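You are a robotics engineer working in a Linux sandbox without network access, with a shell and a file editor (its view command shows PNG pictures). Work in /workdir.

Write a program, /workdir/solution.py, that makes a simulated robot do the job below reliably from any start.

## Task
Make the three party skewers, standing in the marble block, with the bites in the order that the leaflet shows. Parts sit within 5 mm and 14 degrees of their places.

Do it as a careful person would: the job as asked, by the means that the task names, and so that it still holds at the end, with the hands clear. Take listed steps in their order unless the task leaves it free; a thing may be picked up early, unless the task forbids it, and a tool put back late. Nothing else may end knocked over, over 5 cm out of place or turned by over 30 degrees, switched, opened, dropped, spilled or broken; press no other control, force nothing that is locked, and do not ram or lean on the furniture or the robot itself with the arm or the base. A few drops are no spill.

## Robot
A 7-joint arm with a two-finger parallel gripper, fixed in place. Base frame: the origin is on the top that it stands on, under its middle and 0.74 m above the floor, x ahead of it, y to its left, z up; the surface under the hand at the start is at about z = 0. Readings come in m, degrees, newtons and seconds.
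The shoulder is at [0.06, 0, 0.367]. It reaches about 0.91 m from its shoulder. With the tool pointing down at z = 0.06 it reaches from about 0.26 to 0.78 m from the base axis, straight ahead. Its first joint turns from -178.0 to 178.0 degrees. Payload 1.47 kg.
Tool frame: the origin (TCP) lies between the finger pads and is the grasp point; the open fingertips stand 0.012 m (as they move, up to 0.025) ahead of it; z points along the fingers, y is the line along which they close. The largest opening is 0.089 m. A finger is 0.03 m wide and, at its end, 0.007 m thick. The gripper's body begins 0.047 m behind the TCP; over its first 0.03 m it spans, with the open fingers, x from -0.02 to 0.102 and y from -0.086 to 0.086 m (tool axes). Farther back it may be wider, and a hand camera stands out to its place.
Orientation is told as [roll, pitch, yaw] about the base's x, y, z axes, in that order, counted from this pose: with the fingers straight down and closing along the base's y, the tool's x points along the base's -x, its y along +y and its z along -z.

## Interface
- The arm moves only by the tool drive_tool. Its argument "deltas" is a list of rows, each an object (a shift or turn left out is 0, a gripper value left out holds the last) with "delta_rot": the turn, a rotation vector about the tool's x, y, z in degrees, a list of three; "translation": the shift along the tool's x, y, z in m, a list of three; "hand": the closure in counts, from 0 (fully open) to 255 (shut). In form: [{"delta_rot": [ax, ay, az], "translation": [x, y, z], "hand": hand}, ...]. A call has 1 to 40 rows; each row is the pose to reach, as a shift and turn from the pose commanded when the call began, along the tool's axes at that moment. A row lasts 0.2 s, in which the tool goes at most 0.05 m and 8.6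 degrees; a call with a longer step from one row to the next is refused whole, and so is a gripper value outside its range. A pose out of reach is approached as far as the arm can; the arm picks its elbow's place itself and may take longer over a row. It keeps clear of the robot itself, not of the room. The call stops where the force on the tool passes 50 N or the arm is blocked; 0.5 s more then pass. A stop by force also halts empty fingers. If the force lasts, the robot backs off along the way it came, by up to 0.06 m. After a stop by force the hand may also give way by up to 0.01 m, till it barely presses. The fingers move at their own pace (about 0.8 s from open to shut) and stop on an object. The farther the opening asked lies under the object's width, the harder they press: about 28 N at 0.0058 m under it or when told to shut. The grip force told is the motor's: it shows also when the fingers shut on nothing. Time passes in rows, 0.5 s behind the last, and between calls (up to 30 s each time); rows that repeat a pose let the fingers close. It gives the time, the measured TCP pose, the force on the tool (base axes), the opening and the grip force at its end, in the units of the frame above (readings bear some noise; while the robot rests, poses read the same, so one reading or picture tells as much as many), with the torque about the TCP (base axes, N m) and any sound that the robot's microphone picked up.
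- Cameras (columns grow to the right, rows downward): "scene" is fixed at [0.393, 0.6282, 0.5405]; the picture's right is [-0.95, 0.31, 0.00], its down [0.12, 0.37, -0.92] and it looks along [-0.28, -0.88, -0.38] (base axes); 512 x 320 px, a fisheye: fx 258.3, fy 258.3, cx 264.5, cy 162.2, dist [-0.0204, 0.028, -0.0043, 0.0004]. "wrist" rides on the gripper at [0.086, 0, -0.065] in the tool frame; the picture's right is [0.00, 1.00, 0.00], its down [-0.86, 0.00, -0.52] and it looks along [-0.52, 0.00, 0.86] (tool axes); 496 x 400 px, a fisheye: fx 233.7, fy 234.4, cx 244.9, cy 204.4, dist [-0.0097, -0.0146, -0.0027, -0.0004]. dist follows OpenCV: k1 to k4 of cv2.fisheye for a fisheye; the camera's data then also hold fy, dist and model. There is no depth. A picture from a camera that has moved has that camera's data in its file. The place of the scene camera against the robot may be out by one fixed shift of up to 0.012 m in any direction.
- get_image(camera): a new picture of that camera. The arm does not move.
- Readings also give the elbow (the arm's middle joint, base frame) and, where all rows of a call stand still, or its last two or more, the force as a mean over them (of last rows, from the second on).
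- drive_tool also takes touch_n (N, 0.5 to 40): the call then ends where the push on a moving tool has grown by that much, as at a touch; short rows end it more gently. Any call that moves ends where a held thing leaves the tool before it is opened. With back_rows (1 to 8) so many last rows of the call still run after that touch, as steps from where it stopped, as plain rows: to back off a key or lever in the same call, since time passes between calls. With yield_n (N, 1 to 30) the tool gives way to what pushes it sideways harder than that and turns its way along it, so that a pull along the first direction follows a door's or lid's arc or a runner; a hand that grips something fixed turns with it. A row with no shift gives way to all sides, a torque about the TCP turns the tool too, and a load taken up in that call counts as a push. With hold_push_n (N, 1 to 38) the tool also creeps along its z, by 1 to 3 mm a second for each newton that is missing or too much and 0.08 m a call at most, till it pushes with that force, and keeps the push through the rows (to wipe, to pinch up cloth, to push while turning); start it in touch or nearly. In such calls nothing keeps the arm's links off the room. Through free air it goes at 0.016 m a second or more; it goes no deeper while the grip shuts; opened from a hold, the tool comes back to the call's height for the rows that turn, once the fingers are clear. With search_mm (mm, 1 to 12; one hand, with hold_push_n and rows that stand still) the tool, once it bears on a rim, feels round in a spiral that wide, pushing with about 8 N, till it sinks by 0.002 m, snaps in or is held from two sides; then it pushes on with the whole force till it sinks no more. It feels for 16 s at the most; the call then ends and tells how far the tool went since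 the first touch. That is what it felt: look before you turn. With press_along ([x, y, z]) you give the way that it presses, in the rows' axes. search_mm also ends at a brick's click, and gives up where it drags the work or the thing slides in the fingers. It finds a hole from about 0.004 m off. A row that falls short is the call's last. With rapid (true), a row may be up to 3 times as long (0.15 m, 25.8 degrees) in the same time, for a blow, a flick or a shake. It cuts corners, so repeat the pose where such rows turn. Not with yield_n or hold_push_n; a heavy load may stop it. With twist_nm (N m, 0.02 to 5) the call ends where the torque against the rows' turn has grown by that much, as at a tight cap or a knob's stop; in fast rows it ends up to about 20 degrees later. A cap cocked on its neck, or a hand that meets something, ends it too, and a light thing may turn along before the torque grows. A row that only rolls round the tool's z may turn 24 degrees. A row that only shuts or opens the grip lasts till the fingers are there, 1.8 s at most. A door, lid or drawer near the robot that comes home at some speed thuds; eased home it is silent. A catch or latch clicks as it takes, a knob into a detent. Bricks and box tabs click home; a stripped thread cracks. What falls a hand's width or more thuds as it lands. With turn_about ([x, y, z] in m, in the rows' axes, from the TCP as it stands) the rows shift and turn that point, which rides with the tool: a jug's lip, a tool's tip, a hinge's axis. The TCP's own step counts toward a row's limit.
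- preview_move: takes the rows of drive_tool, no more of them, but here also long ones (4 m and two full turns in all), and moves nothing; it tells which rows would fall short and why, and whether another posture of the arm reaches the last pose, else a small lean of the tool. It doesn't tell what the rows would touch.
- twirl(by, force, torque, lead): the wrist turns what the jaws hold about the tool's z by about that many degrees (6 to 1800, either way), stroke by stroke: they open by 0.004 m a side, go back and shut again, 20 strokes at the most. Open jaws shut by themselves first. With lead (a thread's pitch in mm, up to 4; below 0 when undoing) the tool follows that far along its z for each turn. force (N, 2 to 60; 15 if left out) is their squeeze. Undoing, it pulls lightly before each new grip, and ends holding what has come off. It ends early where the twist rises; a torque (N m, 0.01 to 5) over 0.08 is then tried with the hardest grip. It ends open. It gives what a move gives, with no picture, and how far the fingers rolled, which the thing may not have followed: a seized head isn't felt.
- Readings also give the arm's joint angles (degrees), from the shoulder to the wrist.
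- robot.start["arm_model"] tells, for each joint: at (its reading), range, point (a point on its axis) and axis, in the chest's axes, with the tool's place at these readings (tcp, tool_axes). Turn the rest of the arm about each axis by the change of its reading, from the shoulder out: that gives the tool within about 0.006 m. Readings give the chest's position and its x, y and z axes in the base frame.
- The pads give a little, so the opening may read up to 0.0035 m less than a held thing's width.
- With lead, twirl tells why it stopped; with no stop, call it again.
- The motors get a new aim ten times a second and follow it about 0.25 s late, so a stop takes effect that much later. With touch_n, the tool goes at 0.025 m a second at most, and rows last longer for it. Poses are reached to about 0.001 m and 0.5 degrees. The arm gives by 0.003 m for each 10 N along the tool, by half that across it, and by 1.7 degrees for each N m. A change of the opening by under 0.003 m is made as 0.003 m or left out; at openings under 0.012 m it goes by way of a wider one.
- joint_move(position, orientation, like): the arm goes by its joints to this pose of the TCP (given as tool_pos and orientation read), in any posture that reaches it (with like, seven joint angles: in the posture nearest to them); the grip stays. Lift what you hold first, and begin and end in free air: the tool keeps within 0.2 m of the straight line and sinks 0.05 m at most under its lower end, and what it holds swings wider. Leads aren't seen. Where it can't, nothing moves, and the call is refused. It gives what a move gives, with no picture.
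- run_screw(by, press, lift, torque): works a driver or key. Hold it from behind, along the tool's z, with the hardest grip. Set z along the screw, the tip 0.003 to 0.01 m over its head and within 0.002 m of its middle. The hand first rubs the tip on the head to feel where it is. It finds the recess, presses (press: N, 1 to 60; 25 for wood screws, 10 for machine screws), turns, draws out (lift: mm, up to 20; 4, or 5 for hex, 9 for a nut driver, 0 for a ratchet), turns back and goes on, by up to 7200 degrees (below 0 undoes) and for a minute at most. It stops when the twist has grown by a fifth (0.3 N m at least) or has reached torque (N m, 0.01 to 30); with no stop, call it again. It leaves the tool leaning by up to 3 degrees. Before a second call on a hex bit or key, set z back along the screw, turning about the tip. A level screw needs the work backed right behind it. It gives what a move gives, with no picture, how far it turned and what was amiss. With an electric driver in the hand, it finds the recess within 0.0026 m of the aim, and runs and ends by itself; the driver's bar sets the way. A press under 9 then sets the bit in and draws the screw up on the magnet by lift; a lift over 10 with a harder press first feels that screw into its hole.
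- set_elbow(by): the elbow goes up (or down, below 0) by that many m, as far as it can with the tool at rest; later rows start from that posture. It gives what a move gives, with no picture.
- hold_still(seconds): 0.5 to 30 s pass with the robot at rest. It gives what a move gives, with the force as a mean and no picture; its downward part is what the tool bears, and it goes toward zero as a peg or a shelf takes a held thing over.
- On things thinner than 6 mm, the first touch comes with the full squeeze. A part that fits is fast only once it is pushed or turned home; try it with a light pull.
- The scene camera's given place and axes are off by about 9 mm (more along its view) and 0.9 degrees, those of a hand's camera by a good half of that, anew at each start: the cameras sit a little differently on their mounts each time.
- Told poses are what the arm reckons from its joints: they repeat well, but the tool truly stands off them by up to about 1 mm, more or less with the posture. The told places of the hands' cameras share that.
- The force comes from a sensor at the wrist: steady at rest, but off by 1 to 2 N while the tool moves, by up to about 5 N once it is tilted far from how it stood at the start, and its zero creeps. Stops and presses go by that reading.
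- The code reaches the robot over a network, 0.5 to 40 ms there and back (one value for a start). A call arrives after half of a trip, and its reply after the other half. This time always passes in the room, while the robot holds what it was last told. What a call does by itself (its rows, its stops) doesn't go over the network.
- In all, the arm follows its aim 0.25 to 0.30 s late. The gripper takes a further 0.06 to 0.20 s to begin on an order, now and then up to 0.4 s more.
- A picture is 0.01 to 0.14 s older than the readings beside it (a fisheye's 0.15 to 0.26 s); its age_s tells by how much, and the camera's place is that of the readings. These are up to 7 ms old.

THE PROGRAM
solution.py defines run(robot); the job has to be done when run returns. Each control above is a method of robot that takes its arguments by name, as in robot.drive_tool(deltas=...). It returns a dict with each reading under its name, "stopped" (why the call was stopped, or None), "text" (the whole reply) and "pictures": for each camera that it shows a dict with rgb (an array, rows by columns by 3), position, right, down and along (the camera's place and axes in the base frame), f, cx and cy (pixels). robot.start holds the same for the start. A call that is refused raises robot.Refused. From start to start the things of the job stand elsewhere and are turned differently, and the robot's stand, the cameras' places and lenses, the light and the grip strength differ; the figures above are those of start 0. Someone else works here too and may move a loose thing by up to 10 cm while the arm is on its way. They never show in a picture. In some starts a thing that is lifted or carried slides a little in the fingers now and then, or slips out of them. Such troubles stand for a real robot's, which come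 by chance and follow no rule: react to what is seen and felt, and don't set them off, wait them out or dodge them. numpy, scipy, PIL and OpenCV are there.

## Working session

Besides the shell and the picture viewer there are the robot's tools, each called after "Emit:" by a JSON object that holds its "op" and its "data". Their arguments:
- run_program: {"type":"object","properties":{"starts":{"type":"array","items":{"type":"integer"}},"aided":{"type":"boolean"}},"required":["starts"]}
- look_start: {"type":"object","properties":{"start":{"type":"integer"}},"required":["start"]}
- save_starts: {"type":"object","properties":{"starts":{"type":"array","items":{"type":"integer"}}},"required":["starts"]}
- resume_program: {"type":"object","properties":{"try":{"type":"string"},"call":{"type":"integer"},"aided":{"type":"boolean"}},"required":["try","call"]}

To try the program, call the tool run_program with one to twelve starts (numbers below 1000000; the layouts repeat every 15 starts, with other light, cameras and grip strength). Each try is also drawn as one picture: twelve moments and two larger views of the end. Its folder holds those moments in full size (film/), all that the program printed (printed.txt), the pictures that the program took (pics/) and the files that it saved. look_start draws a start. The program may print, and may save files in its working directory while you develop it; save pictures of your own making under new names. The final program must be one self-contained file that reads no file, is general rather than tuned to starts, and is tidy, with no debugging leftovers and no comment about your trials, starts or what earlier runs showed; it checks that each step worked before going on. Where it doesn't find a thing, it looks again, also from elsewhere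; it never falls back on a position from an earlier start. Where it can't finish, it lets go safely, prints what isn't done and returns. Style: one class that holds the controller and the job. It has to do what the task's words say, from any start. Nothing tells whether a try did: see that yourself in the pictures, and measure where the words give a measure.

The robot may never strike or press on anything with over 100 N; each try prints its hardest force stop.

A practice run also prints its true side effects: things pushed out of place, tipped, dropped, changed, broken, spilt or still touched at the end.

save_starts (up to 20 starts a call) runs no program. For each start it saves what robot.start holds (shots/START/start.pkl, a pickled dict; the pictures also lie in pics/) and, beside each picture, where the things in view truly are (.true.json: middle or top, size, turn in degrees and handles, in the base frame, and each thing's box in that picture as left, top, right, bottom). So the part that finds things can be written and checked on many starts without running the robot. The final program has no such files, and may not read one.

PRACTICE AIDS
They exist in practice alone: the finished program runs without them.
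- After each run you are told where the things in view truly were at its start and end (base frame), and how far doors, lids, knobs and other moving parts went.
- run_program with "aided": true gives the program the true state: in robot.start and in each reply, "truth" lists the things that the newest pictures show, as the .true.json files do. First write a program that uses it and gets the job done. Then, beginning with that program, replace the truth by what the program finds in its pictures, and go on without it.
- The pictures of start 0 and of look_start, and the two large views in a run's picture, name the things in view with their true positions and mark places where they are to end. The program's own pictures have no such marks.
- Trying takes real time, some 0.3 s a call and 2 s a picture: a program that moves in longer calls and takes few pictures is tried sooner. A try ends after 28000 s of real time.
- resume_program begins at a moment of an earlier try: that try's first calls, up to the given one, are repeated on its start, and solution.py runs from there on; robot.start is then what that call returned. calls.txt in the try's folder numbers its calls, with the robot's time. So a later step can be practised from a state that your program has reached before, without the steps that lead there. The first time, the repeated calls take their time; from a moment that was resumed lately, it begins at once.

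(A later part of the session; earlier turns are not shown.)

Emit:
{"op": "run_program", "data": {"starts": [33,31,6,2,19,8], "aided": true}}

```text
start 33: the program ran to its end; ended at 446 s after 418 calls; force stops 0; side effects: none; picture: runs/012_start33/film.png
truly, at the start (base frame, m): marble block middle [0.439, 0.076, 0.016], turned -141.0 degrees; party pick middle [0.74, 0.205, 0.074], turned -145.0 degrees; cucumber chunk middle [0.594, 0.31, 0.012], turned -145.0 degrees; mozzarella pearl middle [0.249, -0.095, 0.015], turned -134.0 degrees; pierced tomato middle [0.202, -0.142, 0.016], turned -134.0 degrees; queen olive middle [0.295, -0.047, 0.015], turned -134.0 degrees; party pick middle [0.69, 0.17, 0.074], turned -145.0 degrees; salami chunk middle [0.539, 0.273, 0.012], turned -145.0 degrees; cheddar cube middle [0.648, 0.348, 0.014], turned -145.0 degrees; cucumber chunk middle [0.588, 0.203, 0.012], turned -145.0 degrees; pierced tomato middle [0.359, -0.11, 0.016], turned -134.0 degrees; party pick middle [0.641, 0.136, 0.074], turned -145.0 degrees; cheddar cube middle [0.642, 0.24, 0.014], turned -145.0 degrees; salami chunk middle [0.696, 0.278, 0.012], turned -145.0 degrees; mozzarella pearl middle [0.267, -0.205, 0.015], turned -134.0 degrees; queen olive middle [0.313, -0.158, 0.015], turned -134.0 degrees
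truly, at the end (base frame, m): marble block middle [0.439, 0.076, 0.016], turned -141.0 degrees; party pick middle [0.385, 0.032, 0.078], turned -52.0 degrees; cucumber chunk middle [0.439, 0.076, 0.092], turned -142.0 degrees; mozzarella pearl middle [0.493, 0.121, 0.075], turned 171.0 degrees; pierced tomato middle [0.439, 0.076, 0.112], turned -142.0 degrees; queen olive middle [0.494, 0.12, 0.12], turned -157.0 degrees; party pick middle [0.439, 0.077, 0.078], turned -85.0 degrees; salami chunk middle [0.439, 0.076, 0.056], turned -51.0 degrees; cheddar cube middle [0.44, 0.076, 0.074], turned -51.0 degrees; cucumber chunk middle [0.494, 0.12, 0.056], turned -111.0 degrees; pierced tomato middle [0.494, 0.12, 0.098], turned -82.0 degrees; party pick middle [0.494, 0.121, 0.078], turned -87.0 degrees; cheddar cube middle [0.385, 0.032, 0.058], turned -141.0 degrees; salami chunk middle [0.385, 0.031, 0.076], turned -127.0 degrees; mozzarella pearl middle [0.385, 0.032, 0.095], turned -84.0 degrees; queen olive middle [0.385, 0.032, 0.117], turned -112.0 degrees
ame': 'queen olive', 'centre': [0.318, -0.062, 0.015], 'size': [0.021, 0.021, 0.021], 'yaw': -135.0, 'tilt': 0, 'foot_top_z': [0.004, 0.025]} [ 0.318 -0.068  0.015]
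olive 2 [ 0.318 -0.062  0.015] tilt 30 cost 3.8 J [ -33.   14.    2.  147.   29.   45. -162.]
   J err [-0.7  0.   0.7  0.1 -0.1 -0.2  0. ] pos err [ 0.  -0.1 -0.2]
   J [ -33.   23.    7.  149.   36.   34. -167.] pos err [-0.5 -0.4 -0.2]
   GRIP olive 0.0188 0.0187 16.6 0.0
   grip t 408.4 true-believed world [ 1.4 -1.6  0.3] tool [-1.5  0.9 -1.2] tilt 0 yaw -143.0 w 0.0187 0.0 z 0.015
   !! 409.1 stopped in row 1: the held thing left the tool; the commanded pose is now the measured one [] [0.3191, -0.0695, 0.0422] [0.0, 0.0, -0.7] 0.0187 0.0
   lift t 409.1 true-believed world [ 0.8  1.8 -6.5] tool [-1.9  1.2  6.4] tilt 0 yaw -142.0 w 0.0187 0.0 z 0.015
  SETBACK lift stopped in row 1: the held thing left the tool; the commanded pose is now the measured one
   [{'name': 'queen olive', 'centre': [0.494, 0.12, 0.12], 'size': [0.021, 0.021, 0.021], 'yaw': -157.0, 'tilt': 0, 'foot_top_z': [0.109, 0.13]}, {'name': 'queen olive', 'centre': [0.319, -0.064, 0.015], 'size': [0.021, 0.021, 0.021], 'yaw': -142.0, 'tilt': 0, 'foot_top_z': [0.004, 0.025]}]
   [{'name': 'queen olive', 'centre': [0.494, 0.12, 0.12], 'size': [0.021, 0.021, 0.021], 'yaw': -157.0, 'tilt': 0, 'foot_top_z': [0.109, 0.13]}, {'name': 'queen olive', 'centre': [0.319, -0.064, 0.015], 'size': [0.021, 0.021, 0.021], 'yaw': -142.0, 'tilt': 0, 'foot_top_z': [0.004, 0.025]}]
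olive 2 [ 0.319 -0.064  0.015] tilt 30 cost 3.8 J [ -35.   13.    2.  149.   33.   43. -160.]
   J err [ 0.3  0.1 -0.4 -0.   0.2  0.2 -0.1] pos err [-0.6  0.2 -0.4]
   J [ -34.   23.    6.  150.   42.   33. -167.] pos err [-0.4 -0.5 -0.1]
   GRIP olive 0.0188 0.0191 0.0 0.1
   GRIP olive 0.018 0.0187 1.6 1.6
   GRIP olive 0.0172 0.0184 3.3 3.6
   grip t 429.4 true-believed world [0.2 0.4 0.2] tool [0.4 0.3 0.1] tilt 0 yaw -142.0 w 0.0184 3.6 z 0.015
   lift t 431.4 true-believed world [ 0.8 -0.3  0.2] tool [-0.3  0.8 -0.3] tilt 0 yaw -142.0 w 0.0184 3.3 z 0.067
   over t 434.1 true-believed world [ 0.1  0.4 -0.6] tool [-0.1  0.4  0.6] tilt 0 yaw -111.0 w 0.0184 3.8 z 0.182
   pick [ 0.6  0.2 78. ] 0
   in t 437.9 true-believed world [ 0.7 -0.  -0.4] tool [-0.5  0.5  0.1] tilt 0 yaw -111.0 w 0.0184 3.9 z 0.127
   down t 439.4 true-believed world [ 0.5  0.2 -0.5] tool [-0.4  0.5  0.3] tilt 0 yaw -112.0 w 0.0184 3.5 z 0.116
   done (array([  0.6,   0.2, 117. ]), 0, 29)

start 31: the program ran to its end; ended at 370 s after 337 calls; force stops 0; side effects: bite mozzarella0 is still touched; picture: runs/012_start31/film.png
truly, at the start (base frame, m): marble block middle [0.276, -0.136, 0.016], turned -106.0 degrees; party pick middle [0.369, 0.192, 0.074], turned -85.0 degrees; cucumber chunk middle [0.204, 0.119, 0.012], turned -85.0 degrees; mozzarella pearl middle [0.237, -0.424, 0.015], turned -93.0 degrees; pierced tomato middle [0.233, -0.49, 0.016], turned -93.0 degrees; queen olive middle [0.241, -0.358, 0.015], turned -93.0 degrees; party pick middle [0.374, 0.132, 0.074], turned -85.0 degrees; salami chunk middle [0.21, 0.053, 0.012], turned -85.0 degrees; cheddar cube middle [0.199, 0.184, 0.014], turned -85.0 degrees; cucumber chunk middle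 [0.294, 0.06, 0.012], turned -85.0 degrees; pierced tomato middle [0.331, -0.364, 0.016], turned -93.0 degrees; party pick middle [0.379, 0.072, 0.074], turned -85.0 degrees; cheddar cube middle [0.289, 0.125, 0.014], turned -85.0 degrees; salami chunk middle [0.284, 0.191, 0.012], turned -85.0 degrees; mozzarella pearl middle [0.323, -0.495, 0.015], turned -93.0 degrees; queen olive middle [0.327, -0.429, 0.015], turned -93.0 degrees
truly, at the end (base frame, m): marble block middle [0.276, -0.136, 0.016], turned -106.0 degrees; party pick middle [0.257, -0.203, 0.078], turned 165.0 degrees; cucumber chunk middle [0.201, 0.188, 0.012], turned -96.0 degrees; mozzarella pearl middle [0.296, -0.068, 0.075], turned -65.0 degrees; pierced tomato middle [0.233, -0.49, 0.016], turned -93.0 degrees; queen olive middle [0.241, -0.358, 0.015], turned -93.0 degrees; party pick middle [0.276, -0.136, 0.078], turned -148.0 degrees; salami chunk middle [0.276, -0.136, 0.056], turned -90.0 degrees; cheddar cube middle [0.277, -0.135, 0.074], turned -16.0 degrees; cucumber chunk middle [0.295, -0.068, 0.056], turned -76.0 degrees; pierced tomato middle [0.295, -0.069, 0.098], turned -63.0 degrees; party pick middle [0.295, -0.068, 0.078], turned -83.0 degrees; cheddar cube middle [0.257, -0.203, 0.058], turned -106.0 degrees; salami chunk middle [0.257, -0.204, 0.076], turned 148.0 degrees; mozzarella pearl middle [0.321, -0.499, 0.18], turned -101.0 degrees; queen olive middle [0.327, -0.429, 0.015], turned -93.0 degrees

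   grip t 340.1 true-believed world [-1.  -0.2  0.2] tool [-1.  -0.2  0.3] tilt 0 yaw -90.0 w 0.0304 0.1 z 0.012
   !! 340.7 stopped in row 1: the held thing left the tool; the commanded pose is now the measured one [] [0.1964, 0.175, 0.0427] [-0.5, -0.2, -0.1] 0.0304 0.5
   lift t 340.7 true-believed world [-1.3 -0.8 -0. ] tool [-1.3  0.3  0.8] tilt 0 yaw -90.0 w 0.0304 0.5 z 0.019
  SETBACK lift stopped in row 1: the held thing left the tool; the commanded pose is now the measured one
   [{'name': 'cucumber chunk', 'centre': [0.19, 0.172, 0.177], 'size': [0.033, 0.033, 0.016], 'yaw': -90.0, 'tilt': 0, 'foot_top_z': [0.169, 0.185]}, {'name': 'cucumber chunk', 'centre': [0.295, -0.068, 0.056], 'size': [0.033, 0.033, 0.016], 'yaw': -76.0, 'tilt': 0, 'foot_top_z': [0.048, 0.064]}]
   !! 344.5 None ['heard: thud'] [0.1959, 0.1746, 0.2004] [-0.4, -0.4, -0.5] 0.08 0.1
   [{'name': 'cucumber chunk', 'centre': [0.201, 0.188, 0.012], 'size': [0.033, 0.033, 0.016], 'yaw': -96.0, 'tilt': 0, 'foot_top_z': [0.004, 0.02]}, {'name': 'cucumber chunk', 'centre': [0.295, -0.068, 0.056], 'size': [0.033, 0.033, 0.016], 'yaw': -76.0, 'tilt': 0, 'foot_top_z': [0.048, 0.064]}]
mozzarella 2 [ 0.323 -0.495  0.015] tilt 30 cost 4.0 J [ -74.   55.    2.   75.   22.   72. -141.]
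   J err [-0.4  0.2  0.4 -0.3 -0.4  0.1  0.1] pos err [-0.3 -0.5 -0.2]
   J [ -73.   58.    3.   80.   23.   64. -142.] pos err [ 0.6  0.4 -0.5]
   !! 359.8 stopped in row 1: the held thing left the tool; the commanded pose is now the measured one [] [0.3214, -0.4979, 0.0352] [-1.0, -1.0, -0.7] 0.0283 1.7
   GRIP mozzarella 0.025 0.0252 1.7 1.0
   GRIP mozzarella 0.0242 0.0248 0.9 1.7
   GRIP mozzarella 0.0234 0.024 10.4 1.9
   grip t 366.6 true-believed world [ 0.4 -0.5  0.7] tool [ 0.1  0.7 -0.7] tilt 0 yaw -101.0 w 0.024 1.9 z 0.015
   !! 367.3 stopped in row 1: the held thing left the tool; the commanded pose is now the measured one [] [0.3194, -0.5017, 0.0425] [-1.4, -0.6, -0.6] 0.024 1.0
   lift t 367.3 true-believed world [-0.5 -0.5  1.2] tool [-0.  -0.1 -1.3] tilt 0 yaw -101.0 w 0.024 1.0 z 0.023
  SETBACK lift stopped in row 1: the held thing left the tool; the commanded pose is now the measured one
   [{'name': 'mozzarella pearl', 'centre': [0.296, -0.068, 0.075], 'size': [0.028, 0.028, 0.022], 'yaw': -65.0, 'tilt': 0, 'foot_top_z': [0.064, 0.086]}, {'name': 'mozzarella pearl', 'centre': [0.321, -0.499, 0.18], 'size': [0.028, 0.028, 0.022], 'yaw': -101.0, 'tilt': 0, 'foot_top_z': [0.169, 0.191]}]

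start 6: the program ran to its end; ended at 209 s after 188 calls; force stops 0; side effects: bite mozzarella1 is still touched; picture: runs/012_start6/film.png
truly, at the start (base frame, m): marble block middle [0.456, 0.28, 0.016], turned -7.0 degrees; party pick middle [0.142, 0.394, 0.074], turned 2.0 degrees; cucumber chunk middle [0.206, 0.225, 0.012], turned 2.0 degrees; mozzarella pearl middle [0.701, 0.24, 0.015], turned -3.0 degrees; pierced tomato middle [0.767, 0.237, 0.016], turned -3.0 degrees; queen olive middle [0.635, 0.244, 0.015], turned -3.0 degrees; party pick middle [0.201, 0.395, 0.074], turned 2.0 degrees; salami chunk middle [0.272, 0.227, 0.012], turned 2.0 degrees; cheddar cube middle [0.14, 0.224, 0.014], turned 2.0 degrees; cucumber chunk middle [0.27, 0.312, 0.012], turned 2.0 degrees; pierced tomato middle [0.64, 0.334, 0.016], turned -3.0 degrees; party pick middle [0.261, 0.397, 0.074], turned 2.0 degrees; cheddar cube middle [0.204, 0.31, 0.014], turned 2.0 degrees; salami chunk middle [0.138, 0.309, 0.012], turned 2.0 degrees; mozzarella pearl middle [0.772, 0.327, 0.015], turned -3.0 degrees; queen olive middle [0.706, 0.33, 0.015], turned -3.0 degrees
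truly, at the end (base frame, m): marble block middle [0.466, 0.361, 0.016], turned 1.0 degrees; party pick middle [0.536, 0.362, 0.078], turned -87.0 degrees; cucumber chunk middle [0.206, 0.225, 0.012], turned 2.0 degrees; mozzarella pearl middle [0.697, 0.243, 0.18], turned -4.0 degrees; pierced tomato middle [0.767, 0.237, 0.016], turned -3.0 degrees; queen olive middle [0.635, 0.244, 0.015], turned -3.0 degrees; party pick middle [0.466, 0.361, 0.078], turned -56.0 degrees; salami chunk middle [0.466, 0.361, 0.056], turned -29.0 degrees; cheddar cube middle [0.14, 0.224, 0.014], turned 2.0 degrees; cucumber chunk middle [0.396, 0.359, 0.056], turned -45.0 degrees; pierced tomato middle [0.64, 0.334, 0.016], turned -3.0 degrees; party pick middle [0.396, 0.359, 0.078], turned -52.0 degrees; cheddar cube middle [0.536, 0.362, 0.058], turned 91.0 degrees; salami chunk middle [0.138, 0.309, 0.012], turned 2.0 degrees; mozzarella pearl middle [0.772, 0.327, 0.015], turned -3.0 degrees; queen olive middle [0.706, 0.33, 0.015], turned -3.0 degrees
ft t 145.1 true-believed world [-0.   0.6 -0.4] tool [-0.6 -0.3  0.1] tilt 0 yaw 2.0 w 0.0288 4.4 z 0.064
   over t 148.3 true-believed world [-0.2  0.1  0.4] tool [ 0.1  0.2 -0.4] tilt 0 yaw -29.0 w 0.0288 4.8 z 0.183
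   pick [ 0.  0. 78.] 0
   in t 151.8 true-believed world [-0.   0.3 -0.2] tool [-0.4  0.  -0. ] tilt 0 yaw -29.0 w 0.0288 4.6 z 0.13
   down t 155.6 true-believed world [0.2 0.5 0. ] tool [-0.4 -0.2 -0.3] tilt 0 yaw -29.0 w 0.0288 4.1 z 0.056
   done (array([ 0.,  0., 56.]), 0, -30)
cheddar 2 [0.204 0.31  0.014] tilt 30 cost 3.7 J [  48.   23.    2.  133.   28.   49. -156.]
   J err [-1.4  0.   1.5 -0.1 -0.9 -0.   0.9] pos err [-0.2 -0.1  0.1]
   J [  46.   30.    7.  135.   32.   39. -158.] pos err [-0.   0.3 -0.4]
   GRIP cheddar 0.0215 0.0227 2.8 2.7
   grip t 172.7 true-believed world [-0.1  0.7  0.3] tool [ 0.2  0.7 -0.2] tilt 0 yaw 2.0 w 0.0227 2.7 z 0.014
   lift t 174.4 true-believed world [-0.9  0.3  0.4] tool [0.9 0.4 0.1] tilt 0 yaw 2.0 w 0.0227 2.4 z 0.066
   over t 181.9 true-believed world [-0.3 -0.1 -0.2] tool [-0.   0.3  0.2] tilt 0 yaw 91.0 w 0.0227 2.5 z 0.183
   pick [-0.2 -0.2 78. ] 0
   in t 185.6 true-believed world [-0.3  0.1  0.3] tool [ 0.   0.3 -0.3] tilt 0 yaw 91.0 w 0.0227 2.9 z 0.128
   down t 189.4 true-believed world [-0.4  0.   0.3] tool [ 0.1  0.4 -0.3] tilt 0 yaw 91.0 w 0.0227 2.5 z 0.058
   done (array([-0.2, -0.2, 58. ]), 0, 0)
mozzarella 0 [0.701 0.24  0.015] tilt 30 cost 1.7 J [ 33.  50.  -6.  89. -42.  33.  97.]
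   J err [ 0.   0.1  0.  -0.1 -0.2  0.2  0.2] pos err [-0.2 -0.5 -0.7]
   J [ 31.  60.  -7.  82. -42.  30.  96.] pos err [ 0.2 -0.2 -0.3]
   GRIP mozzarella 0.025 0.026 1.8 1.9
   GRIP mozzarella 0.0242 0.0253 19.4 2.3
   grip t 205.3 true-believed world [-0.1  0.   0.2] tool [ 0.   0.  -0.3] tilt 0 yaw -4.0 w 0.0253 2.3 z 0.015
   !! 206.1 stopped in row 1: the held thing left the tool; the commanded pose is now the measured one [] [0.6937, 0.2444, 0.0437] [-1.2, -0.2, -0.7] 0.0253 1.7
   lift t 206.1 true-believed world [ 0.1  0.7 -0.1] tool [-0.3 -0.7 -0.1] tilt 0 yaw -4.0 w 0.0253 1.7 z 0.023
  SETBACK lift stopped in row 1: the held thing left the tool; the commanded pose is now the measured one
   [{'name': 'mozzarella pearl', 'centre': [0.697, 0.243, 0.18], 'size': [0.028, 0.028, 0.022], 'yaw': -4.0, 'tilt': 0, 'foot_top_z': [0.169, 0.191]}, {'name': 'mozzarella pearl', 'centre': [0.772, 0.327, 0.015], 'size': [0.028, 0.028, 0.022], 'yaw': -3.0, 'tilt': 0, 'foot_top_z': [0.004, 0.026]}]

start 2: the program ran to its end; ended at 423 s after 396 calls; force stops 0; side effects: none; picture: runs/012_start2/film.png
truly, at the start (base frame, m): marble block middle [0.415, -0.055, 0.016], turned -35.0 degrees; party pick middle [0.308, 0.259, 0.074], turned -45.0 degrees; cucumber chunk middle [0.231, 0.096, 0.012], turned -45.0 degrees; mozzarella pearl middle [0.598, -0.26, 0.015], turned -41.0 degrees; pierced tomato middle [0.648, -0.304, 0.016], turned -41.0 degrees; queen olive middle [0.549, -0.216, 0.015], turned -41.0 degrees; party pick middle [0.351, 0.216, 0.074], turned -45.0 degrees; salami chunk middle [0.277, 0.049, 0.012], turned -45.0 degrees; cheddar cube middle [0.184, 0.143, 0.014], turned -45.0 degrees; cucumber chunk middle [0.337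, 0.11, 0.012], turned -45.0 degrees; pierced tomato middle [0.609, -0.149, 0.016], turned -41.0 degrees; party pick middle [0.393, 0.174, 0.074], turned -45.0 degrees; cheddar cube middle [0.291, 0.156, 0.014], turned -45.0 degrees; salami chunk middle [0.244, 0.203, 0.012], turned -45.0 degrees; mozzarella pearl middle [0.707, -0.236, 0.015], turned -41.0 degrees; queen olive middle [0.658, -0.192, 0.015], turned -41.0 degrees
truly, at the end (base frame, m): marble block middle [0.415, -0.055, 0.016], turned -35.0 degrees; party pick middle [0.473, -0.095, 0.078], turned -158.0 degrees; cucumber chunk middle [0.415, -0.055, 0.092], turned -35.0 degrees; mozzarella pearl middle [0.358, -0.016, 0.075], turned -125.0 degrees; pierced tomato middle [0.415, -0.054, 0.112], turned -65.0 degrees; queen olive middle [0.357, -0.015, 0.12], turned -19.0 degrees; party pick middle [0.415, -0.055, 0.078], turned -125.0 degrees; salami chunk middle [0.415, -0.055, 0.056], turned -19.0 degrees; cheddar cube middle [0.415, -0.055, 0.074], turned -35.0 degrees; cucumber chunk middle [0.358, -0.016, 0.056], turned -79.0 degrees; pierced tomato middle [0.358, -0.015, 0.098], turned -64.0 degrees; party pick middle [0.358, -0.015, 0.078], turned -92.0 degrees; cheddar cube middle [0.472, -0.096, 0.058], turned 55.0 degrees; salami chunk middle [0.472, -0.096, 0.076], turned -111.0 degrees; mozzarella pearl middle [0.472, -0.095, 0.095], turned -111.0 degrees; queen olive middle [0.473, -0.095, 0.117], turned -64.0 degrees
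4 -0.1  0.6]
   GRIP olive 0.0188 0.0196 2.1 2.4
   grip t 361.1 true-believed world [-0.4 -0.9 -0.7] tool [ 0.3 -0.5  1.1] tilt 0 yaw -41.0 w 0.0196 2.4 z 0.015
   lift t 363.1 true-believed world [ 0.  -0.4 -1.1] tool [-0.4 -0.3  1.1] tilt 0 yaw -41.0 w 0.0196 2.4 z 0.066
   over t 366.0 true-believed world [-0.6 -0.6 -1.2] tool [0.1 0.2 1.5] tilt 0 yaw -20.0 w 0.0196 2.3 z 0.182
   pick [ 0.5 -0.3 78. ] 0
   in t 369.8 true-believed world [-0.3 -0.5 -1.2] tool [-0.2 -0.   1.4] tilt 0 yaw -20.0 w 0.0196 2.0 z 0.126
   down t 371.0 true-believed world [-0.5 -0.6 -0.7] tool [0.3 0.1 1. ] tilt 0 yaw -19.0 w 0.0196 2.3 z 0.119
   done (array([ -0.5,  -0.3, 120. ]), 0, 16)
tomato 1 [ 0.648 -0.304  0.016] tilt 30 cost 2.0 J [-14.  54.  -4.  81. -37.  49. 110.]
   J err [ 0.2  0.1 -0.3 -0.1  0.4  0.  -0.3] pos err [-0.  -0.4 -0.5]
   J [-16.  61.  -6.  77. -37.  44. 110.] pos err [-0.3 -0.3 -0.6]
   GRIP tomato 0.025 0.026 1.5 1.5
   GRIP tomato 0.0242 0.0255 2.7 2.7
   grip t 386.0 true-believed world [ 0.1  0.3 -0.5] tool [-0.5 -0.1  0.3] tilt 0 yaw -41.0 w 0.0255 2.7 z 0.016
   lift t 387.9 true-believed world [ 0.6  0.6 -0.2] tool [-0.7 -0.5 -0.1] tilt 0 yaw -41.0 w 0.0255 2.7 z 0.068
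   over t 390.6 true-believed world [ 0.4  0.9 -0.8] tool [-1.3  0.2  0.2] tilt 0 yaw -65.0 w 0.0255 2.0 z 0.182
   pick [ 0.  0. 78.] 0
   in t 394.4 true-believed world [ 0.8  0.9 -0.5] tool [-1.3 -0.1 -0.1] tilt 0 yaw -65.0 w 0.0255 2.6 z 0.126
   down t 396.0 true-believed world [0.7 0.6 0.1] tool [-0.8 -0.2 -0.5] tilt 0 yaw -65.0 w 0.0255 2.0 z 0.112
   done (array([  0.,   1., 112.]), 0, -30)
olive 2 [ 0.658 -0.192  0.015] tilt 30 cost 0.8 J [ -4.  52.  -3.  83. -35.  54. 119.]
   J err [ 1.1 -0.1 -1.5  0.4  1.1 -0.6 -0.4] pos err [-0.5 -0.3 -0. ]
   J [ -4.  58.  -6.  82. -34.  48. 118.] pos err [-0.2 -0.2 -0.4]
   GRIP olive 0.0188 0.0196 2.4 2.8
   grip t 407.4 true-believed world [0.1 0.2 0.2] tool [-0.1 -0.1 -0.3] tilt 0 yaw -41.0 w 0.0196 2.8 z 0.015
   lift t 409.2 true-believed world [ 0.4 -0.3  0. ] tool [ 0.2 -0.5  0.1] tilt 0 yaw -41.0 w 0.0196 1.7 z 0.067
   over t 411.8 true-believed world [-0.3  0.3 -0.4] tool [-0.3  0.4  0.4] tilt 0 yaw -65.0 w 0.0196 2.2 z 0.183
   pick [ 0.5  0.3 78. ] 0
   in t 415.6 true-believed world [ 0.1 -0.1 -0.4] tool [-0.3 -0.2  0.4] tilt 0 yaw -65.0 w 0.0196 2.3 z 0.127
   down t 417.0 true-believed world [ 0.3 -0.2  0.1] tool [-0.  -0.4 -0.1] tilt 0 yaw -65.0 w 0.0196 2.7 z 0.117
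   done (array([  0.5,   0.3, 117. ]), 0, -29)

start 19: the program ran to its end; ended at 323 s after 296 calls; force stops 0; side effects: bite cucumber1 is still touched; picture: runs/012_start19/film.png
truly, at the start (base frame, m): marble block middle [0.452, -0.052, 0.016], turned -73.0 degrees; party pick middle [0.296, 0.246, 0.074], turned -40.0 degrees; cucumber chunk middle [0.232, 0.077, 0.012], turned -40.0 degrees; mozzarella pearl middle [0.606, -0.273, 0.015], turned -40.0 degrees; pierced tomato middle [0.656, -0.316, 0.016], turned -40.0 degrees; queen olive middle [0.555, -0.231, 0.015], turned -40.0 degrees; party pick middle [0.342, 0.207, 0.074], turned -40.0 degrees; salami chunk middle [0.283, 0.035, 0.012], turned -40.0 degrees; cheddar cube middle [0.182, 0.12, 0.014], turned -40.0 degrees; cucumber chunk middle [0.337, 0.1, 0.012], turned -40.0 degrees; pierced tomato middle [0.614, -0.162, 0.016], turned -40.0 degrees; party pick middle [0.388, 0.169, 0.074], turned -40.0 degrees; cheddar cube middle [0.287, 0.142, 0.014], turned -40.0 degrees; salami chunk middle [0.236, 0.185, 0.012], turned -40.0 degrees; mozzarella pearl middle [0.714, -0.247, 0.015], turned -40.0 degrees; queen olive middle [0.664, -0.205, 0.015], turned -40.0 degrees
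truly, at the end (base frame, m): marble block middle [0.452, -0.052, 0.016], turned -73.0 degrees; party pick middle [0.473, -0.119, 0.078], turned -89.0 degrees; cucumber chunk middle [0.331, 0.118, 0.21], turned -48.0 degrees; mozzarella pearl middle [0.431, 0.015, 0.075], turned -66.0 degrees; party pick middle [0.452, -0.052, 0.078], turned -126.0 degrees; salami chunk middle [0.452, -0.052, 0.056], turned 33.0 degrees; cheddar cube middle [0.452, -0.052, 0.074], turned -73.0 degrees; cucumber chunk middle [0.432, 0.015, 0.056], turned -13.0 degrees; pierced tomato middle [0.432, 0.015, 0.098], turned -58.0 degrees; party pick middle [0.431, 0.015, 0.078], turned -19.0 degrees; cheddar cube middle [0.473, -0.119, 0.058], turned -73.0 degrees; salami chunk middle [0.473, -0.119, 0.076], turned -177.0 degrees; mozzarella pearl middle [0.714, -0.247, 0.015], turned -40.0 degrees; queen olive middle [0.664, -0.205, 0.015], turned -40.0 degrees; pick tray middle [0.277, 0.131, 0.009], turned -40.0 degrees; party skewers leaflet middle [0.653, 0.141, 0.133], turned -43.0 degrees
l [-0.   0.1  0. ] tilt 0 yaw -40.0 w 0.0289 3.1 z 0.012
   lift t 267.1 true-believed world [-0.2  0.3  0. ] tool [0.2 0.3 0.1] tilt 0 yaw -40.0 w 0.0289 2.9 z 0.064
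   over t 270.3 true-believed world [ 0.8  0.4 -0.2] tool [0.7 0.1 0.6] tilt 0 yaw -178.0 w 0.0289 2.4 z 0.183
   pick [ 0.5  0.1 78. ] 0
   in t 273.8 true-believed world [0.6 0.1 0.5] tool [ 0.7  0.3 -0.2] tilt 0 yaw -178.0 w 0.0289 3.2 z 0.13
   down t 276.8 true-believed world [1.4 0.8 0. ] tool [1.4 0.1 0.8] tilt 0 yaw -177.0 w 0.0289 2.9 z 0.076
   done (array([ 0.5,  0.1, 76. ]), 0, -14)
tomato 0 [ 0.614 -0.162  0.016] tilt 30 cost 2.9 J [ -2.  49.  -2.  86. -30.  60. 131.]
   J err [ 1.7 -0.1 -2.3  0.4  1.7 -0.8 -1.1] pos err [-0.3  0.3 -0.3]
   J [ -2.  54.  -6.  88. -30.  52. 130.] pos err [-0.5 -0.2  0.1]
   GRIP tomato 0.025 0.026 2.1 2.3
   grip t 291.8 true-believed world [ 0.5  0.1 -0.2] tool [-0.3 -0.4  0.1] tilt 0 yaw -41.0 w 0.026 2.3 z 0.016
   lift t 293.5 true-believed world [-0.1  0.1 -0.1] tool [-0.1  0.1  0.1] tilt 0 yaw -41.0 w 0.026 1.9 z 0.068
   over t 296.0 true-believed world [ 0.  -0.3 -0.9] tool [-0.3 -0.2  0.9] tilt 0 yaw -58.0 w 0.026 1.6 z 0.182
   pick [-0.5 -0.1 78. ] 0
   in t 299.7 true-believed world [ 0.8 -0.5 -0.5] tool [-0.4 -1.   0.4] tilt 0 yaw -58.0 w 0.026 2.0 z 0.126
   down t 301.7 true-believed world [ 0.   0.4 -0.8] tool [-0.7  0.2  0.6] tilt 0 yaw -58.0 w 0.026 1.8 z 0.097
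   done (array([ 0.5, -0.1, 98. ]), 0, 15)
cucumber 1 [0.232 0.077 0.012] tilt -30 cost 5.8 J [ 22.  11.   0. 152.   2.  47.   1.]
   J err [-0.7 -0.3  0.6  0.1 -0.2 -0.1 -0. ] pos err [-0.4 -0.7  0.2]
   J [ 22.  20.   1. 156.   2.  34.   1.] pos err [-0.   0.2  0.3]
   GRIP cucumber 0.0304 0.0316 2.2 1.1
   GRIP cucumber 0.0296 0.0312 3.5 3.9
   grip t 318.6 true-believed world [ 0.1 -0.2 -0.1] tool [0.1 0.2 0.1] tilt 0 yaw -40.0 w 0.0312 3.9 z 0.012
   lift t 320.6 true-believed world [ 1.  -0.5  0.3] tool [ 0.5  0.8 -0.6] tilt 0 yaw -40.0 w 0.0312 3.8 z 0.064
   !! 322.2 the held thing left the tool; the commanded pose is now the measured one [] [0.3368, 0.1204, 0.2383] [-0.1, 0.1, 0.0] 0.03 2.3
  SETBACK the held thing left the tool; the commanded pose is now the measured one
   [{'name': 'cucumber chunk', 'centre': [0.331, 0.118, 0.21], 'size': [0.033, 0.033, 0.016], 'yaw': -48.0, 'tilt': 2, 'foot_top_z': [0.202, 0.219]}, {'name': 'cucumber chunk', 'centre': [0.432, 0.015, 0.056], 'size': [0.033, 0.033, 0.016], 'yaw': -13.0, 'tilt': 0, 'foot_top_z': [0.048, 0.064]}]

start 8: the program ran to its end; ended at 411 s after 378 calls; force stops 0; side effects: none; picture: runs/012_start8/film.png
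truly, at the start (base frame, m): marble block middle [0.286, 0.146, 0.016], turned -114.0 degrees; party pick middle [0.362, 0.495, 0.074], turned -84.0 degrees; cucumber chunk middle [0.2, 0.416, 0.012], turned -84.0 degrees; mozzarella pearl middle [0.241, -0.127, 0.015], turned -85.0 degrees; pierced tomato middle [0.247, -0.193, 0.016], turned -85.0 degrees; queen olive middle [0.235, -0.061, 0.015], turned -85.0 degrees; party pick middle [0.368, 0.435, 0.074], turned -84.0 degrees; salami chunk middle [0.207, 0.351, 0.012], turned -84.0 degrees; cheddar cube middle [0.192, 0.482, 0.014], turned -84.0 degrees; cucumber chunk middle [0.291, 0.36, 0.012], turned -84.0 degrees; pierced tomato middle [0.325, -0.053, 0.016], turned -85.0 degrees; party pick middle [0.375, 0.376, 0.074], turned -84.0 degrees; cheddar cube middle [0.284, 0.426, 0.014], turned -84.0 degrees; salami chunk middle [0.277, 0.492, 0.012], turned -84.0 degrees; mozzarella pearl middle [0.336, -0.185, 0.015], turned -85.0 degrees; queen olive middle [0.331, -0.119, 0.015], turned -85.0 degrees
truly, at the end (base frame, m): marble block middle [0.286, 0.146, 0.016], turned -114.0 degrees; party pick middle [0.257, 0.082, 0.078], turned -62.0 degrees; cucumber chunk middle [0.287, 0.146, 0.092], turned -114.0 degrees; mozzarella pearl middle [0.314, 0.21, 0.075], turned -25.0 degrees; pierced tomato middle [0.286, 0.146, 0.112], turned 4.0 degrees; queen olive middle [0.314, 0.21, 0.12], turned -99.0 degrees; party pick middle [0.286, 0.146, 0.078], turned -61.0 degrees; salami chunk middle [0.286, 0.146, 0.056], turned -69.0 degrees; cheddar cube middle [0.286, 0.146, 0.074], turned -115.0 degrees; cucumber chunk middle [0.314, 0.21, 0.056], turned -68.0 degrees; pierced tomato middle [0.314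, 0.21, 0.098], turned 6.0 degrees; party pick middle [0.314, 0.21, 0.078], turned -61.0 degrees; cheddar cube middle [0.258, 0.082, 0.058], turned -114.0 degrees; salami chunk middle [0.257, 0.082, 0.076], turned -129.0 degrees; mozzarella pearl middle [0.258, 0.081, 0.095], turned -22.0 degrees; queen olive middle [0.258, 0.081, 0.117], turned -39.0 degrees
[0.4 0.4 0.3] tilt 0 yaw -85.0 w 0.0196 2.4 z 0.067
   over t 342.9 true-believed world [-0.2 -0.  -0.1] tool [-0.1  0.1  0.2] tilt 0 yaw -99.0 w 0.0196 2.5 z 0.183
   pick [-0.6 -0.1 78. ] 0
   in t 346.6 true-believed world [-0.6 -0.  -0.6] tool [-0.2  0.3  0.8] tilt 0 yaw -99.0 w 0.0196 2.7 z 0.127
   down t 347.7 true-believed world [ 0.  -0.   0.3] tool [-0.1  0.  -0.2] tilt 0 yaw -99.0 w 0.0196 1.7 z 0.12
   done (array([ -0.6,  -0.1, 120. ]), 0, 15)
tomato 1 [ 0.247 -0.193  0.016] tilt 30 cost 5.6 J [ -67.   13.    2.  149.   33.   43. -160.]
   J err [ 0.7 -0.2 -0.6  0.1  0.1  0.1  0. ] pos err [0.2 0.  0.5]
   J [ -66.   23.    6.  150.   43.   33. -166.] pos err [ 0.9 -0.1  0.3]
   GRIP tomato 0.025 0.0256 1.8 1.5
   GRIP tomato 0.0242 0.0256 2.2 2.2
   grip t 366.7 true-believed world [ 0.3  0.2 -0.3] tool [0.1 0.2 0.4] tilt 0 yaw -86.0 w 0.0256 2.2 z 0.016
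   lift t 368.5 true-believed world [-0.4  0.2 -0.7] tool [-0.4 -0.4  0.6] tilt 0 yaw -86.0 w 0.0256 2.2 z 0.068
   over t 373.2 true-believed world [ 0.3  0.2 -1.2] tool [-0.8  0.3  1. ] tilt 0 yaw 5.0 w 0.0256 2.2 z 0.182
   pick [ 0.  0. 78.] 0
   in t 377.6 true-believed world [ 0.2 -0.3 -0.3] tool [-0.4 -0.2  0.1] tilt 0 yaw 5.0 w 0.0256 1.9 z 0.126
   down t 379.1 true-believed world [-0.4  0.1 -0.7] tool [-0.  -0.1  0.8] tilt 0 yaw 4.0 w 0.0256 2.4 z 0.111
   done (array([  0.,   0., 112.]), 0, 28)
olive 2 [ 0.331 -0.119  0.015] tilt 30 cost 4.0 J [ -42.   18.    2.  142.   28.   47. -160.]
   J err [ 0.2  0.   0.  -0.1 -0.1  0.1  0.4] pos err [1.  0.5 0.3]
   J [ -41.   26.    6.  143.   34.   37. -163.] pos err [ 1.  -0.1  0.5]
   GRIP olive 0.0188 0.02 3.5 2.9
   grip t 391.7 true-believed world [ 0.1  0.1 -0.5] tool [-0.2  0.1  0.5] tilt 1 yaw -85.0 w 0.02 2.9 z 0.015
   lift t 393.4 true-believed world [ 0.5  0.3 -0.5] tool [-0.1  0.5  0.6] tilt 1 yaw -85.0 w 0.02 3.4 z 0.067
   over t 397.5 true-believed world [-0.   0.3 -0.9] tool [-0.3  0.2  0.9] tilt 1 yaw -39.0 w 0.02 3.8 z 0.182
   pick [-0.4  0.1 78. ] 0
   in t 401.1 true-believed world [-0.2 -0.2 -0.5] tool [-0.3 -0.3  0.5] tilt 1 yaw -39.0 w 0.02 3.2 z 0.127
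   !! 402.8 stopped in row 4: the force on the tool changed by as much as was asked; the commanded pose now lies on the row's line, as far along as the tool got [] [0.2615, 0.0791, 0.1378] [0.6, 0.2, 1.5] 0.02 3.7
   down t 402.8 true-believed world [-0.5  0.5 -1.1] tool [0.1 0.1 1.4] tilt 0 yaw -39.0 w 0.02 3.7 z 0.116
   done (array([  0.6,  -0.9, 117. ]), 0, -15)
```

```bash
cd /workdir; for d in $(ls -d runs/* | tail -6); do echo == $d; grep -E "SETBACK|MOVED|SLID|!!" $d/printed.txt | grep -v "changed by as much" | cut -c1-250; done
```

```text
== runs/012_start19
   MOVED LATE {'name': 'mozzarella pearl', 'centre': [0.679, -0.279, 0.015], 'size': [0.028, 0.028, 0.022], 'yaw': -42.0, 'tilt': 0, 'foot_top_z': [0.004, 0.026]}
   SLID
   !! 322.2 the held thing left the tool; the commanded pose is now the measured one [] [0.3368, 0.1204, 0.2383] [-0.1, 0.1, 0.0] 0.03 2.3
  SETBACK the held thing left the tool; the commanded pose is now the measured one
== runs/012_start2
   MOVED LATE {'name': 'pierced tomato', 'centre': [0.642, -0.237, 0.016], 'size': [0.028, 0.028, 0.023], 'yaw': -41.0, 'tilt': 0, 'foot_top_z': [0.004, 0.027]}
== runs/012_start31
   !! 223.7 the held thing left the tool; the commanded pose is now the measured one ['heard: thud'] [0.3272, 0.0224, 0.1775] [1.7, -3.7, 2.0] 0.0211 0.1
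  SETBACK the held thing left the tool; the commanded pose is now the measured one
   SLID
   !! 320.8 stopped in row 1: the held thing left the tool; the commanded pose is now the measured one [] [0.2133, 0.1214, 0.0443] [-0.6, -0.1, -0.3] 0.0304 1.2
  SETBACK lift stopped in row 1: the held thing left the tool; the commanded pose is now the measured one
   !! 324.6 None ['heard: thud'] [0.2124, 0.1213, 0.2006] [-0.5, 0.0, -0.2] 0.0804 0.0
   !! 340.7 stopped in row 1: the held thing left the tool; the commanded pose is now the measured one [] [0.1964, 0.175, 0.0427] [-0.5, -0.2, -0.1] 0.0304 0.5
  SETBACK lift stopped in row 1: the held thing left the tool; the commanded pose is now the measured one
   !! 344.5 None ['heard: thud'] [0.1959, 0.1746, 0.2004] [-0.4, -0.4, -0.5] 0.08 0.1
   !! 359.8 stopped in row 1: the held thing left the tool; the commanded pose is now the measured one [] [0.3214, -0.4979, 0.0352] [-1.0, -1.0, -0.7] 0.0283 1.7
   !! 367.3 stopped in row 1: the held thing left the tool; the commanded pose is now the measured one [] [0.3194, -0.5017, 0.0425] [-1.4, -0.6, -0.6] 0.024 1.0
  SETBACK lift stopped in row 1: the held thing left the tool; the commanded pose is now the measured one
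== runs/012_start33
   MOVED {'name': 'queen olive', 'centre': [0.318, -0.068, 0.015], 'size': [0.021, 0.021, 0.021], 'yaw': -135.0, 'tilt': 0, 'foot_top_z': [0.004, 0.025]} [ 0.313 -0.158  0.015]
   MOVED {'name': 'queen olive', 'centre': [0.318, -0.062, 0.015], 'size': [0.021, 0.021, 0.021], 'yaw': -135.0, 'tilt': 0, 'foot_top_z': [0.004, 0.025]} [ 0.318 -0.068  0.015]
   !! 409.1 stopped in row 1: the held thing left the tool; the commanded pose is now the measured one [] [0.3191, -0.0695, 0.0422] [0.0, 0.0, -0.7] 0.0187 0.0
  SETBACK lift stopped in row 1: the held thing left the tool; the commanded pose is now the measured one
== runs/012_start6
   BLOCK MOVED [0.01  0.081 0.   ] cal
   !! 206.1 stopped in row 1: the held thing left the tool; the commanded pose is now the measured one [] [0.6937, 0.2444, 0.0437] [-1.2, -0.2, -0.7] 0.0253 1.7
  SETBACK lift stopped in row 1: the held thing left the tool; the commanded pose is now the measured one
== runs/012_start8
   MOVED LATE {'name': 'salami chunk', 'centre': [0.251, 0.381, 0.012], 'size': [0.03, 0.03, 0.016], 'yaw': -83.0, 'tilt': 0, 'foot_top_z': [0.004, 0.02]}
```

```bash
cd /workdir; for d in runs/012*; do echo == $d; grep -E "GRIP" $d/printed.txt | grep -v pick | awk '{printf "%s %s>%s %s/%s | ", substr($2,1,4),$3*1000,$4*1000,$5,$6}'; echo; done; echo; grep -B9 -A6 "SLID" runs/012_start19/printed.txt | cut -c1-200; echo; grep -B8 -A26 "223.7" runs/012_start31/printed.txt | cut -c1-420
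```

```text
== runs/012_start19
cucu 30.4>32 5.1/5.0 | sala 28.4>28.9 0.1/0.1 | sala 27.6>28.9 2.6/2.6 | ched 21.5>22.7 3.7/3.4 | mozz 25>25.6 1.7/1.5 | mozz 24.2>25.6 2.5/2.0 | ched 21.5>22.7 9.9/3.2 | sala 28.4>28.9 0.1/0.1 | sala 27.6>28.9 3.1/3.1 | toma 25>26 2.1/2.3 | cucu 30.4>31.6 2.2/1.1 | cucu 29.6>31.2 3.5/3.9 | 
== runs/012_start2
cucu 30.4>31.3 2.9/2.7 | sala 28.4>28.8 0.1/0.1 | sala 27.6>28.8 3.3/3.1 | ched 21.5>22.8 3.1/3.0 | mozz 25>25.5 2.1/3.0 | ched 21.5>22.8 3.6/3.5 | sala 28.4>28.8 0.8/0.1 | sala 27.6>28.8 2.9/3.7 | toma 25>26.5 3.7/3.4 | cucu 30.4>32 4.4/4.7 | mozz 25>26 2.4/2.0 | oliv 18.8>19.6 2.1/2.4 | toma 25>26 1.5/1.5 | toma 24.2>25.5 2.7/2.7 | oliv 18.8>19.6 2.4/2.8 | 
== runs/012_start31
cucu 30.4>31.2 3.0/2.5 | sala 28.4>29.3 0.0/0.1 | sala 27.6>28.8 3.5/3.3 | ched 21.5>22.8 10.3/6.3 | mozz 25>26 2.2/2.5 | ched 21.5>22.8 4.1/3.5 | ched 21.5>22.8 10.9/5.7 | sala 28.4>28.8 0.7/0.9 | sala 27.6>28.8 3.5/3.0 | toma 25>25.6 2.2/2.2 | cucu 30.4>30.4 11.1/0.4 | cucu 30.4>30.4 20.8/0.1 | mozz 25>25.2 1.7/1.0 | mozz 24.2>24.8 0.9/1.7 | mozz 23.4>24 10.4/1.9 | 
== runs/012_start33
cucu 30.4>31.3 3.1/3.1 | sala 28.4>29.9 3.2/2.7 | ched 21.5>22.7 2.9/3.0 | mozz 25>25.9 2.4/2.5 | ched 21.5>22.7 3.6/3.7 | sala 28.4>28.8 0.4/0.2 | sala 27.6>28.8 1.9/2.2 | toma 25>25.6 0.3/1.0 | toma 24.2>25.2 1.9/1.3 | toma 23.4>24.8 4.6/3.5 | cucu 30.4>32 4.0/3.8 | mozz 25>25.6 1.8/2.2 | mozz 24.2>25.6 2.3/1.9 | oliv 18.8>19.4 2.4/2.6 | toma 25>26.6 2.4/2.8 | oliv 18.8>18.7 16.6/0.0 | oliv 18.8>19.1 0.0/0.1 | oliv 18>18.7 1.6/1.6 | oliv 17.2>18.4 3.3/3.6 | 
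== runs/012_start6
cucu 30.4>31.2 2.5/2.5 | sala 28.4>28.8 0.1/0.0 | sala 27.6>28.8 4.3/4.4 | ched 21.5>22.7 2.8/2.7 | mozz 25>26 1.8/1.9 | mozz 24.2>25.3 19.4/2.3 | 
== runs/012_start8
cucu 30.4>31.2 3.3/3.2 | sala 28.4>30 2.7/2.7 | ched 21.5>22.8 3.0/2.8 | mozz 25>26 1.9/2.4 | ched 21.5>22.8 3.3/4.0 | sala 28.4>30 1.9/2.8 | toma 25>26.4 3.5/3.7 | cucu 30.4>32 5.0/4.6 | mozz 25>25.6 2.7/2.7 | oliv 18.8>19.6 1.9/2.7 | toma 25>25.6 1.8/1.5 | toma 24.2>25.6 2.2/2.2 | oliv 18.8>20 3.5/2.9 | 

   MOVED LATE {'name': 'mozzarella pearl', 'centre': [0.679, -0.279, 0.015], 'size': [0.028, 0.028, 0.022], 'yaw': -42.0, 'tilt': 0, 'foot_top_z': [0.004, 0.026]}
mozzarella 0 [ 0.679 -0.279  0.015] tilt 30 cost 5.8 J [-11.  68.  -3.  52. -29.  69. 116.]
   J err [ 0.6 -0.3 -1.2  0.7  1.  -0.6 -0.2] pos err [-0.2  0.1  0.4]
   J [-13.  73.  -5.  52. -28.  63. 115.] pos err [-0.3 -0.3  0.8]
   GRIP mozzarella 0.025 0.0256 1.7 1.5
   GRIP mozzarella 0.0242 0.0256 2.5 2.0
   grip t 209.8 true-believed world [ 0.2  0.2 -0.9] tool [-0.7 -0.1  0.6] tilt 0 yaw -42.0 w 0.0256 2.0 z 0.015
   lift t 211.7 true-believed world [-0.1  0.6 -0.6] tool [-0.7  0.3  0.2] tilt 0 yaw -42.0 w 0.0256 1.8 z 0.067
   over t 214.1 true-believed world [ 1.4  0.5 -3. ] tool [-2.7 -0.6  2. ] tilt 0 yaw -66.0 w 0.0252 0.8 z 0.181
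   SLID
   pick [-0.5 -0.1 78. ] 0
   in t 217.8 true-believed world [-0.6  0.1  0.6] tool [ 0.6  0.5 -0.4] tilt 0 yaw -66.0 w 0.0252 1.5 z 0.128
   down t 220.8 true-believed world [-0.3 -0.   0.9] tool [ 0.6  0.2 -0.7] tilt 0 yaw -66.0 w 0.0252 1.4 z 0.076
   done (array([-0.5, -0.1, 75. ]), 0, 7)
cheddar 1 [0.182 0.12  0.014] tilt -30 cost 6.9 J [ 47.   9.  -0. 156.  -2.  45.  -1.]
   J err [-3.1 -0.   2.8  0.  -0.6  0.   0.1] pos err [-0.1 -1.  -0. ]

   down t 206.3 true-believed world [0.8 0.5 0.2] tool [-0.7 -0.2 -0.6] tilt 0 yaw -64.0 w 0.0256 1.5 z 0.075
   done (array([ 0.7,  0.5, 75. ]), 0, 41)
cheddar 1 [0.199 0.184 0.014] tilt -30 cost 5.8 J [ 36.  13.   1. 150.  21.  46.  13.]
   J err [-3.1  0.   3.   0.1 -0.9 -0.3  0.4] pos err [-0.6 -0.3 -0.1]
   J [ 35.  22.   6. 152.  28.  34.   9.] pos err [-0.2  0.3 -0.6]
   GRIP cheddar 0.0215 0.0228 4.1 3.5
   grip t 220.1 true-believed world [0.1 0.7 0.6] tool [-0.1 -0.7 -0.6] tilt 0 yaw -84.0 w 0.0228 3.5 z 0.014
   lift t 222.1 true-believed world [-0.4  0.5  0.9] tool [-0.8 -0.5 -0.5] tilt 0 yaw -85.0 w 0.0228 4.0 z 0.067
   !! 223.7 the held thing left the tool; the commanded pose is now the measured one ['heard: thud'] [0.3272, 0.0224, 0.1775] [1.7, -3.7, 2.0] 0.0211 0.1
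  SETBACK the held thing left the tool; the commanded pose is now the measured one
   [{'name': 'cheddar cube', 'centre': [0.348, 0.073, 0.014], 'size': [0.023, 0.023, 0.02], 'yaw': 84.0, 'tilt': 0, 'foot_top_z': [0.004, 0.024]}, {'name': 'cheddar cube', 'centre': [0.257, -0.203, 0.058], 'size': [0.023, 0.023, 0.02], 'yaw': -106.0, 'tilt': 0, 'foot_top_z': [0.048, 0.068]}]
   [{'name': 'cheddar cube', 'centre': [0.348, 0.073, 0.014], 'size': [0.023, 0.023, 0.02], 'yaw': 84.0, 'tilt': 0, 'foot_top_z': [0.004, 0.024]}, {'name': 'cheddar cube', 'centre': [0.257, -0.203, 0.058], 'size': [0.023, 0.023, 0.02], 'yaw': -106.0, 'tilt': 0, 'foot_top_z': [0.048, 0.068]}]
cheddar 1 [0.348 0.073 0.014] tilt -30 cost 5.4 J [ 35.  16.  -2. 144. -33.  44. -22.]
   J err [-1.1  0.1  1.2 -0.1 -0.5  0.3  0.4] pos err [ 0.2 -0.2 -0.1]
   !! 239.2 stopped in row 4: the force on the tool changed by as much as was asked; the commanded pose now lies on the row's line, as far along as the tool got [] [0.3498, 0.084, 0.0465] [-1.2, -0.2, 1.2] 0.0367 0.1
   J [ 32.  23.  -4. 145. -40.  37. -18.] pos err [ 1.3  6.6 10.8]
   GRIP cheddar 0.0215 0.0228 10.9 5.7
   grip t 241.3 true-believed world [ -0.6  -7.6 -11.4] tool [-0.9  0.2 13.7] tilt 0 yaw 84.0 w 0.0228 5.7 z 0.014
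   lift t 243.1 true-believed world [ -0.4  -7.4 -11.1] tool [-0.9  0.4 13.3] tilt 0 yaw 84.0 w 0.0228 6.0 z 0.066
   over t 246.0 true-believed world [ -7.5   1.8 -11.9] tool [-0.7  0.4 14.1] tilt 0 yaw -16.0 w 0.0228 5.6 z 0.171
   SLID
   pick [ 0.  0. 78.] 0
   in t 249.6 true-believed world [1.1 0.1 0.9] tool [ 0.4 -0.4 -1.3] tilt 0 yaw -16.0 w 0.0228 6.1 z 0.129
   down t 252.5 true-believed world [1.  0.6 0.3] tool [ 0.5 -0.9 -0.7] tilt 0 yaw -16.0 w 0.0228 5.7 z 0.074
   done (array([ 1.,  1., 74.]), 0, 0)
salami 2 [0.284 0.191 0.012] tilt 30 cost 6.0 J [  21.   17.    2.  143.   30.   45. -159.]
   J err [-2.5 -0.1  2.4  0.1 -1.3 -0.4  1.2] pos err [-0.3 -0.1  0.3]
   J [  19.   26.    9.  145.   36.   34. -162.] pos err [-0.5 -0.  -0.4]
   GRIP salami 0.0284 0.0288 0.7 0.9
   GRIP salami 0.0276 0.0288 3.5 3.0
   grip t 269.8 true-believed world [0.5 0.  0.4] tool [-0.2  0.2 -0.5] tilt 0 yaw -86.0 w 0.0288 3.0 z 0.012
   lift t 271.5 true-believed world [-0.1  0.2  0.1] tool [0.2 0.2 0. ] tilt 0 yaw -86.0 w 0.0288 3.3 z 0.064
   over t 274.9 true-believed world [-0.5 -0.3  1.1] tool [ 0.1  0.  -1.3] tilt 0 yaw 148.0 w 0.0288 2.9 z 0.184
   pick [ 0.3  0.5 78. ] 0
   in t 278.4 true-believed world [-0.2 -0.6 -0.1] tool [-0.4  0.5 -0.2] tilt 0 yaw 148.0 w 0.0288 3.7 z 0.13
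```

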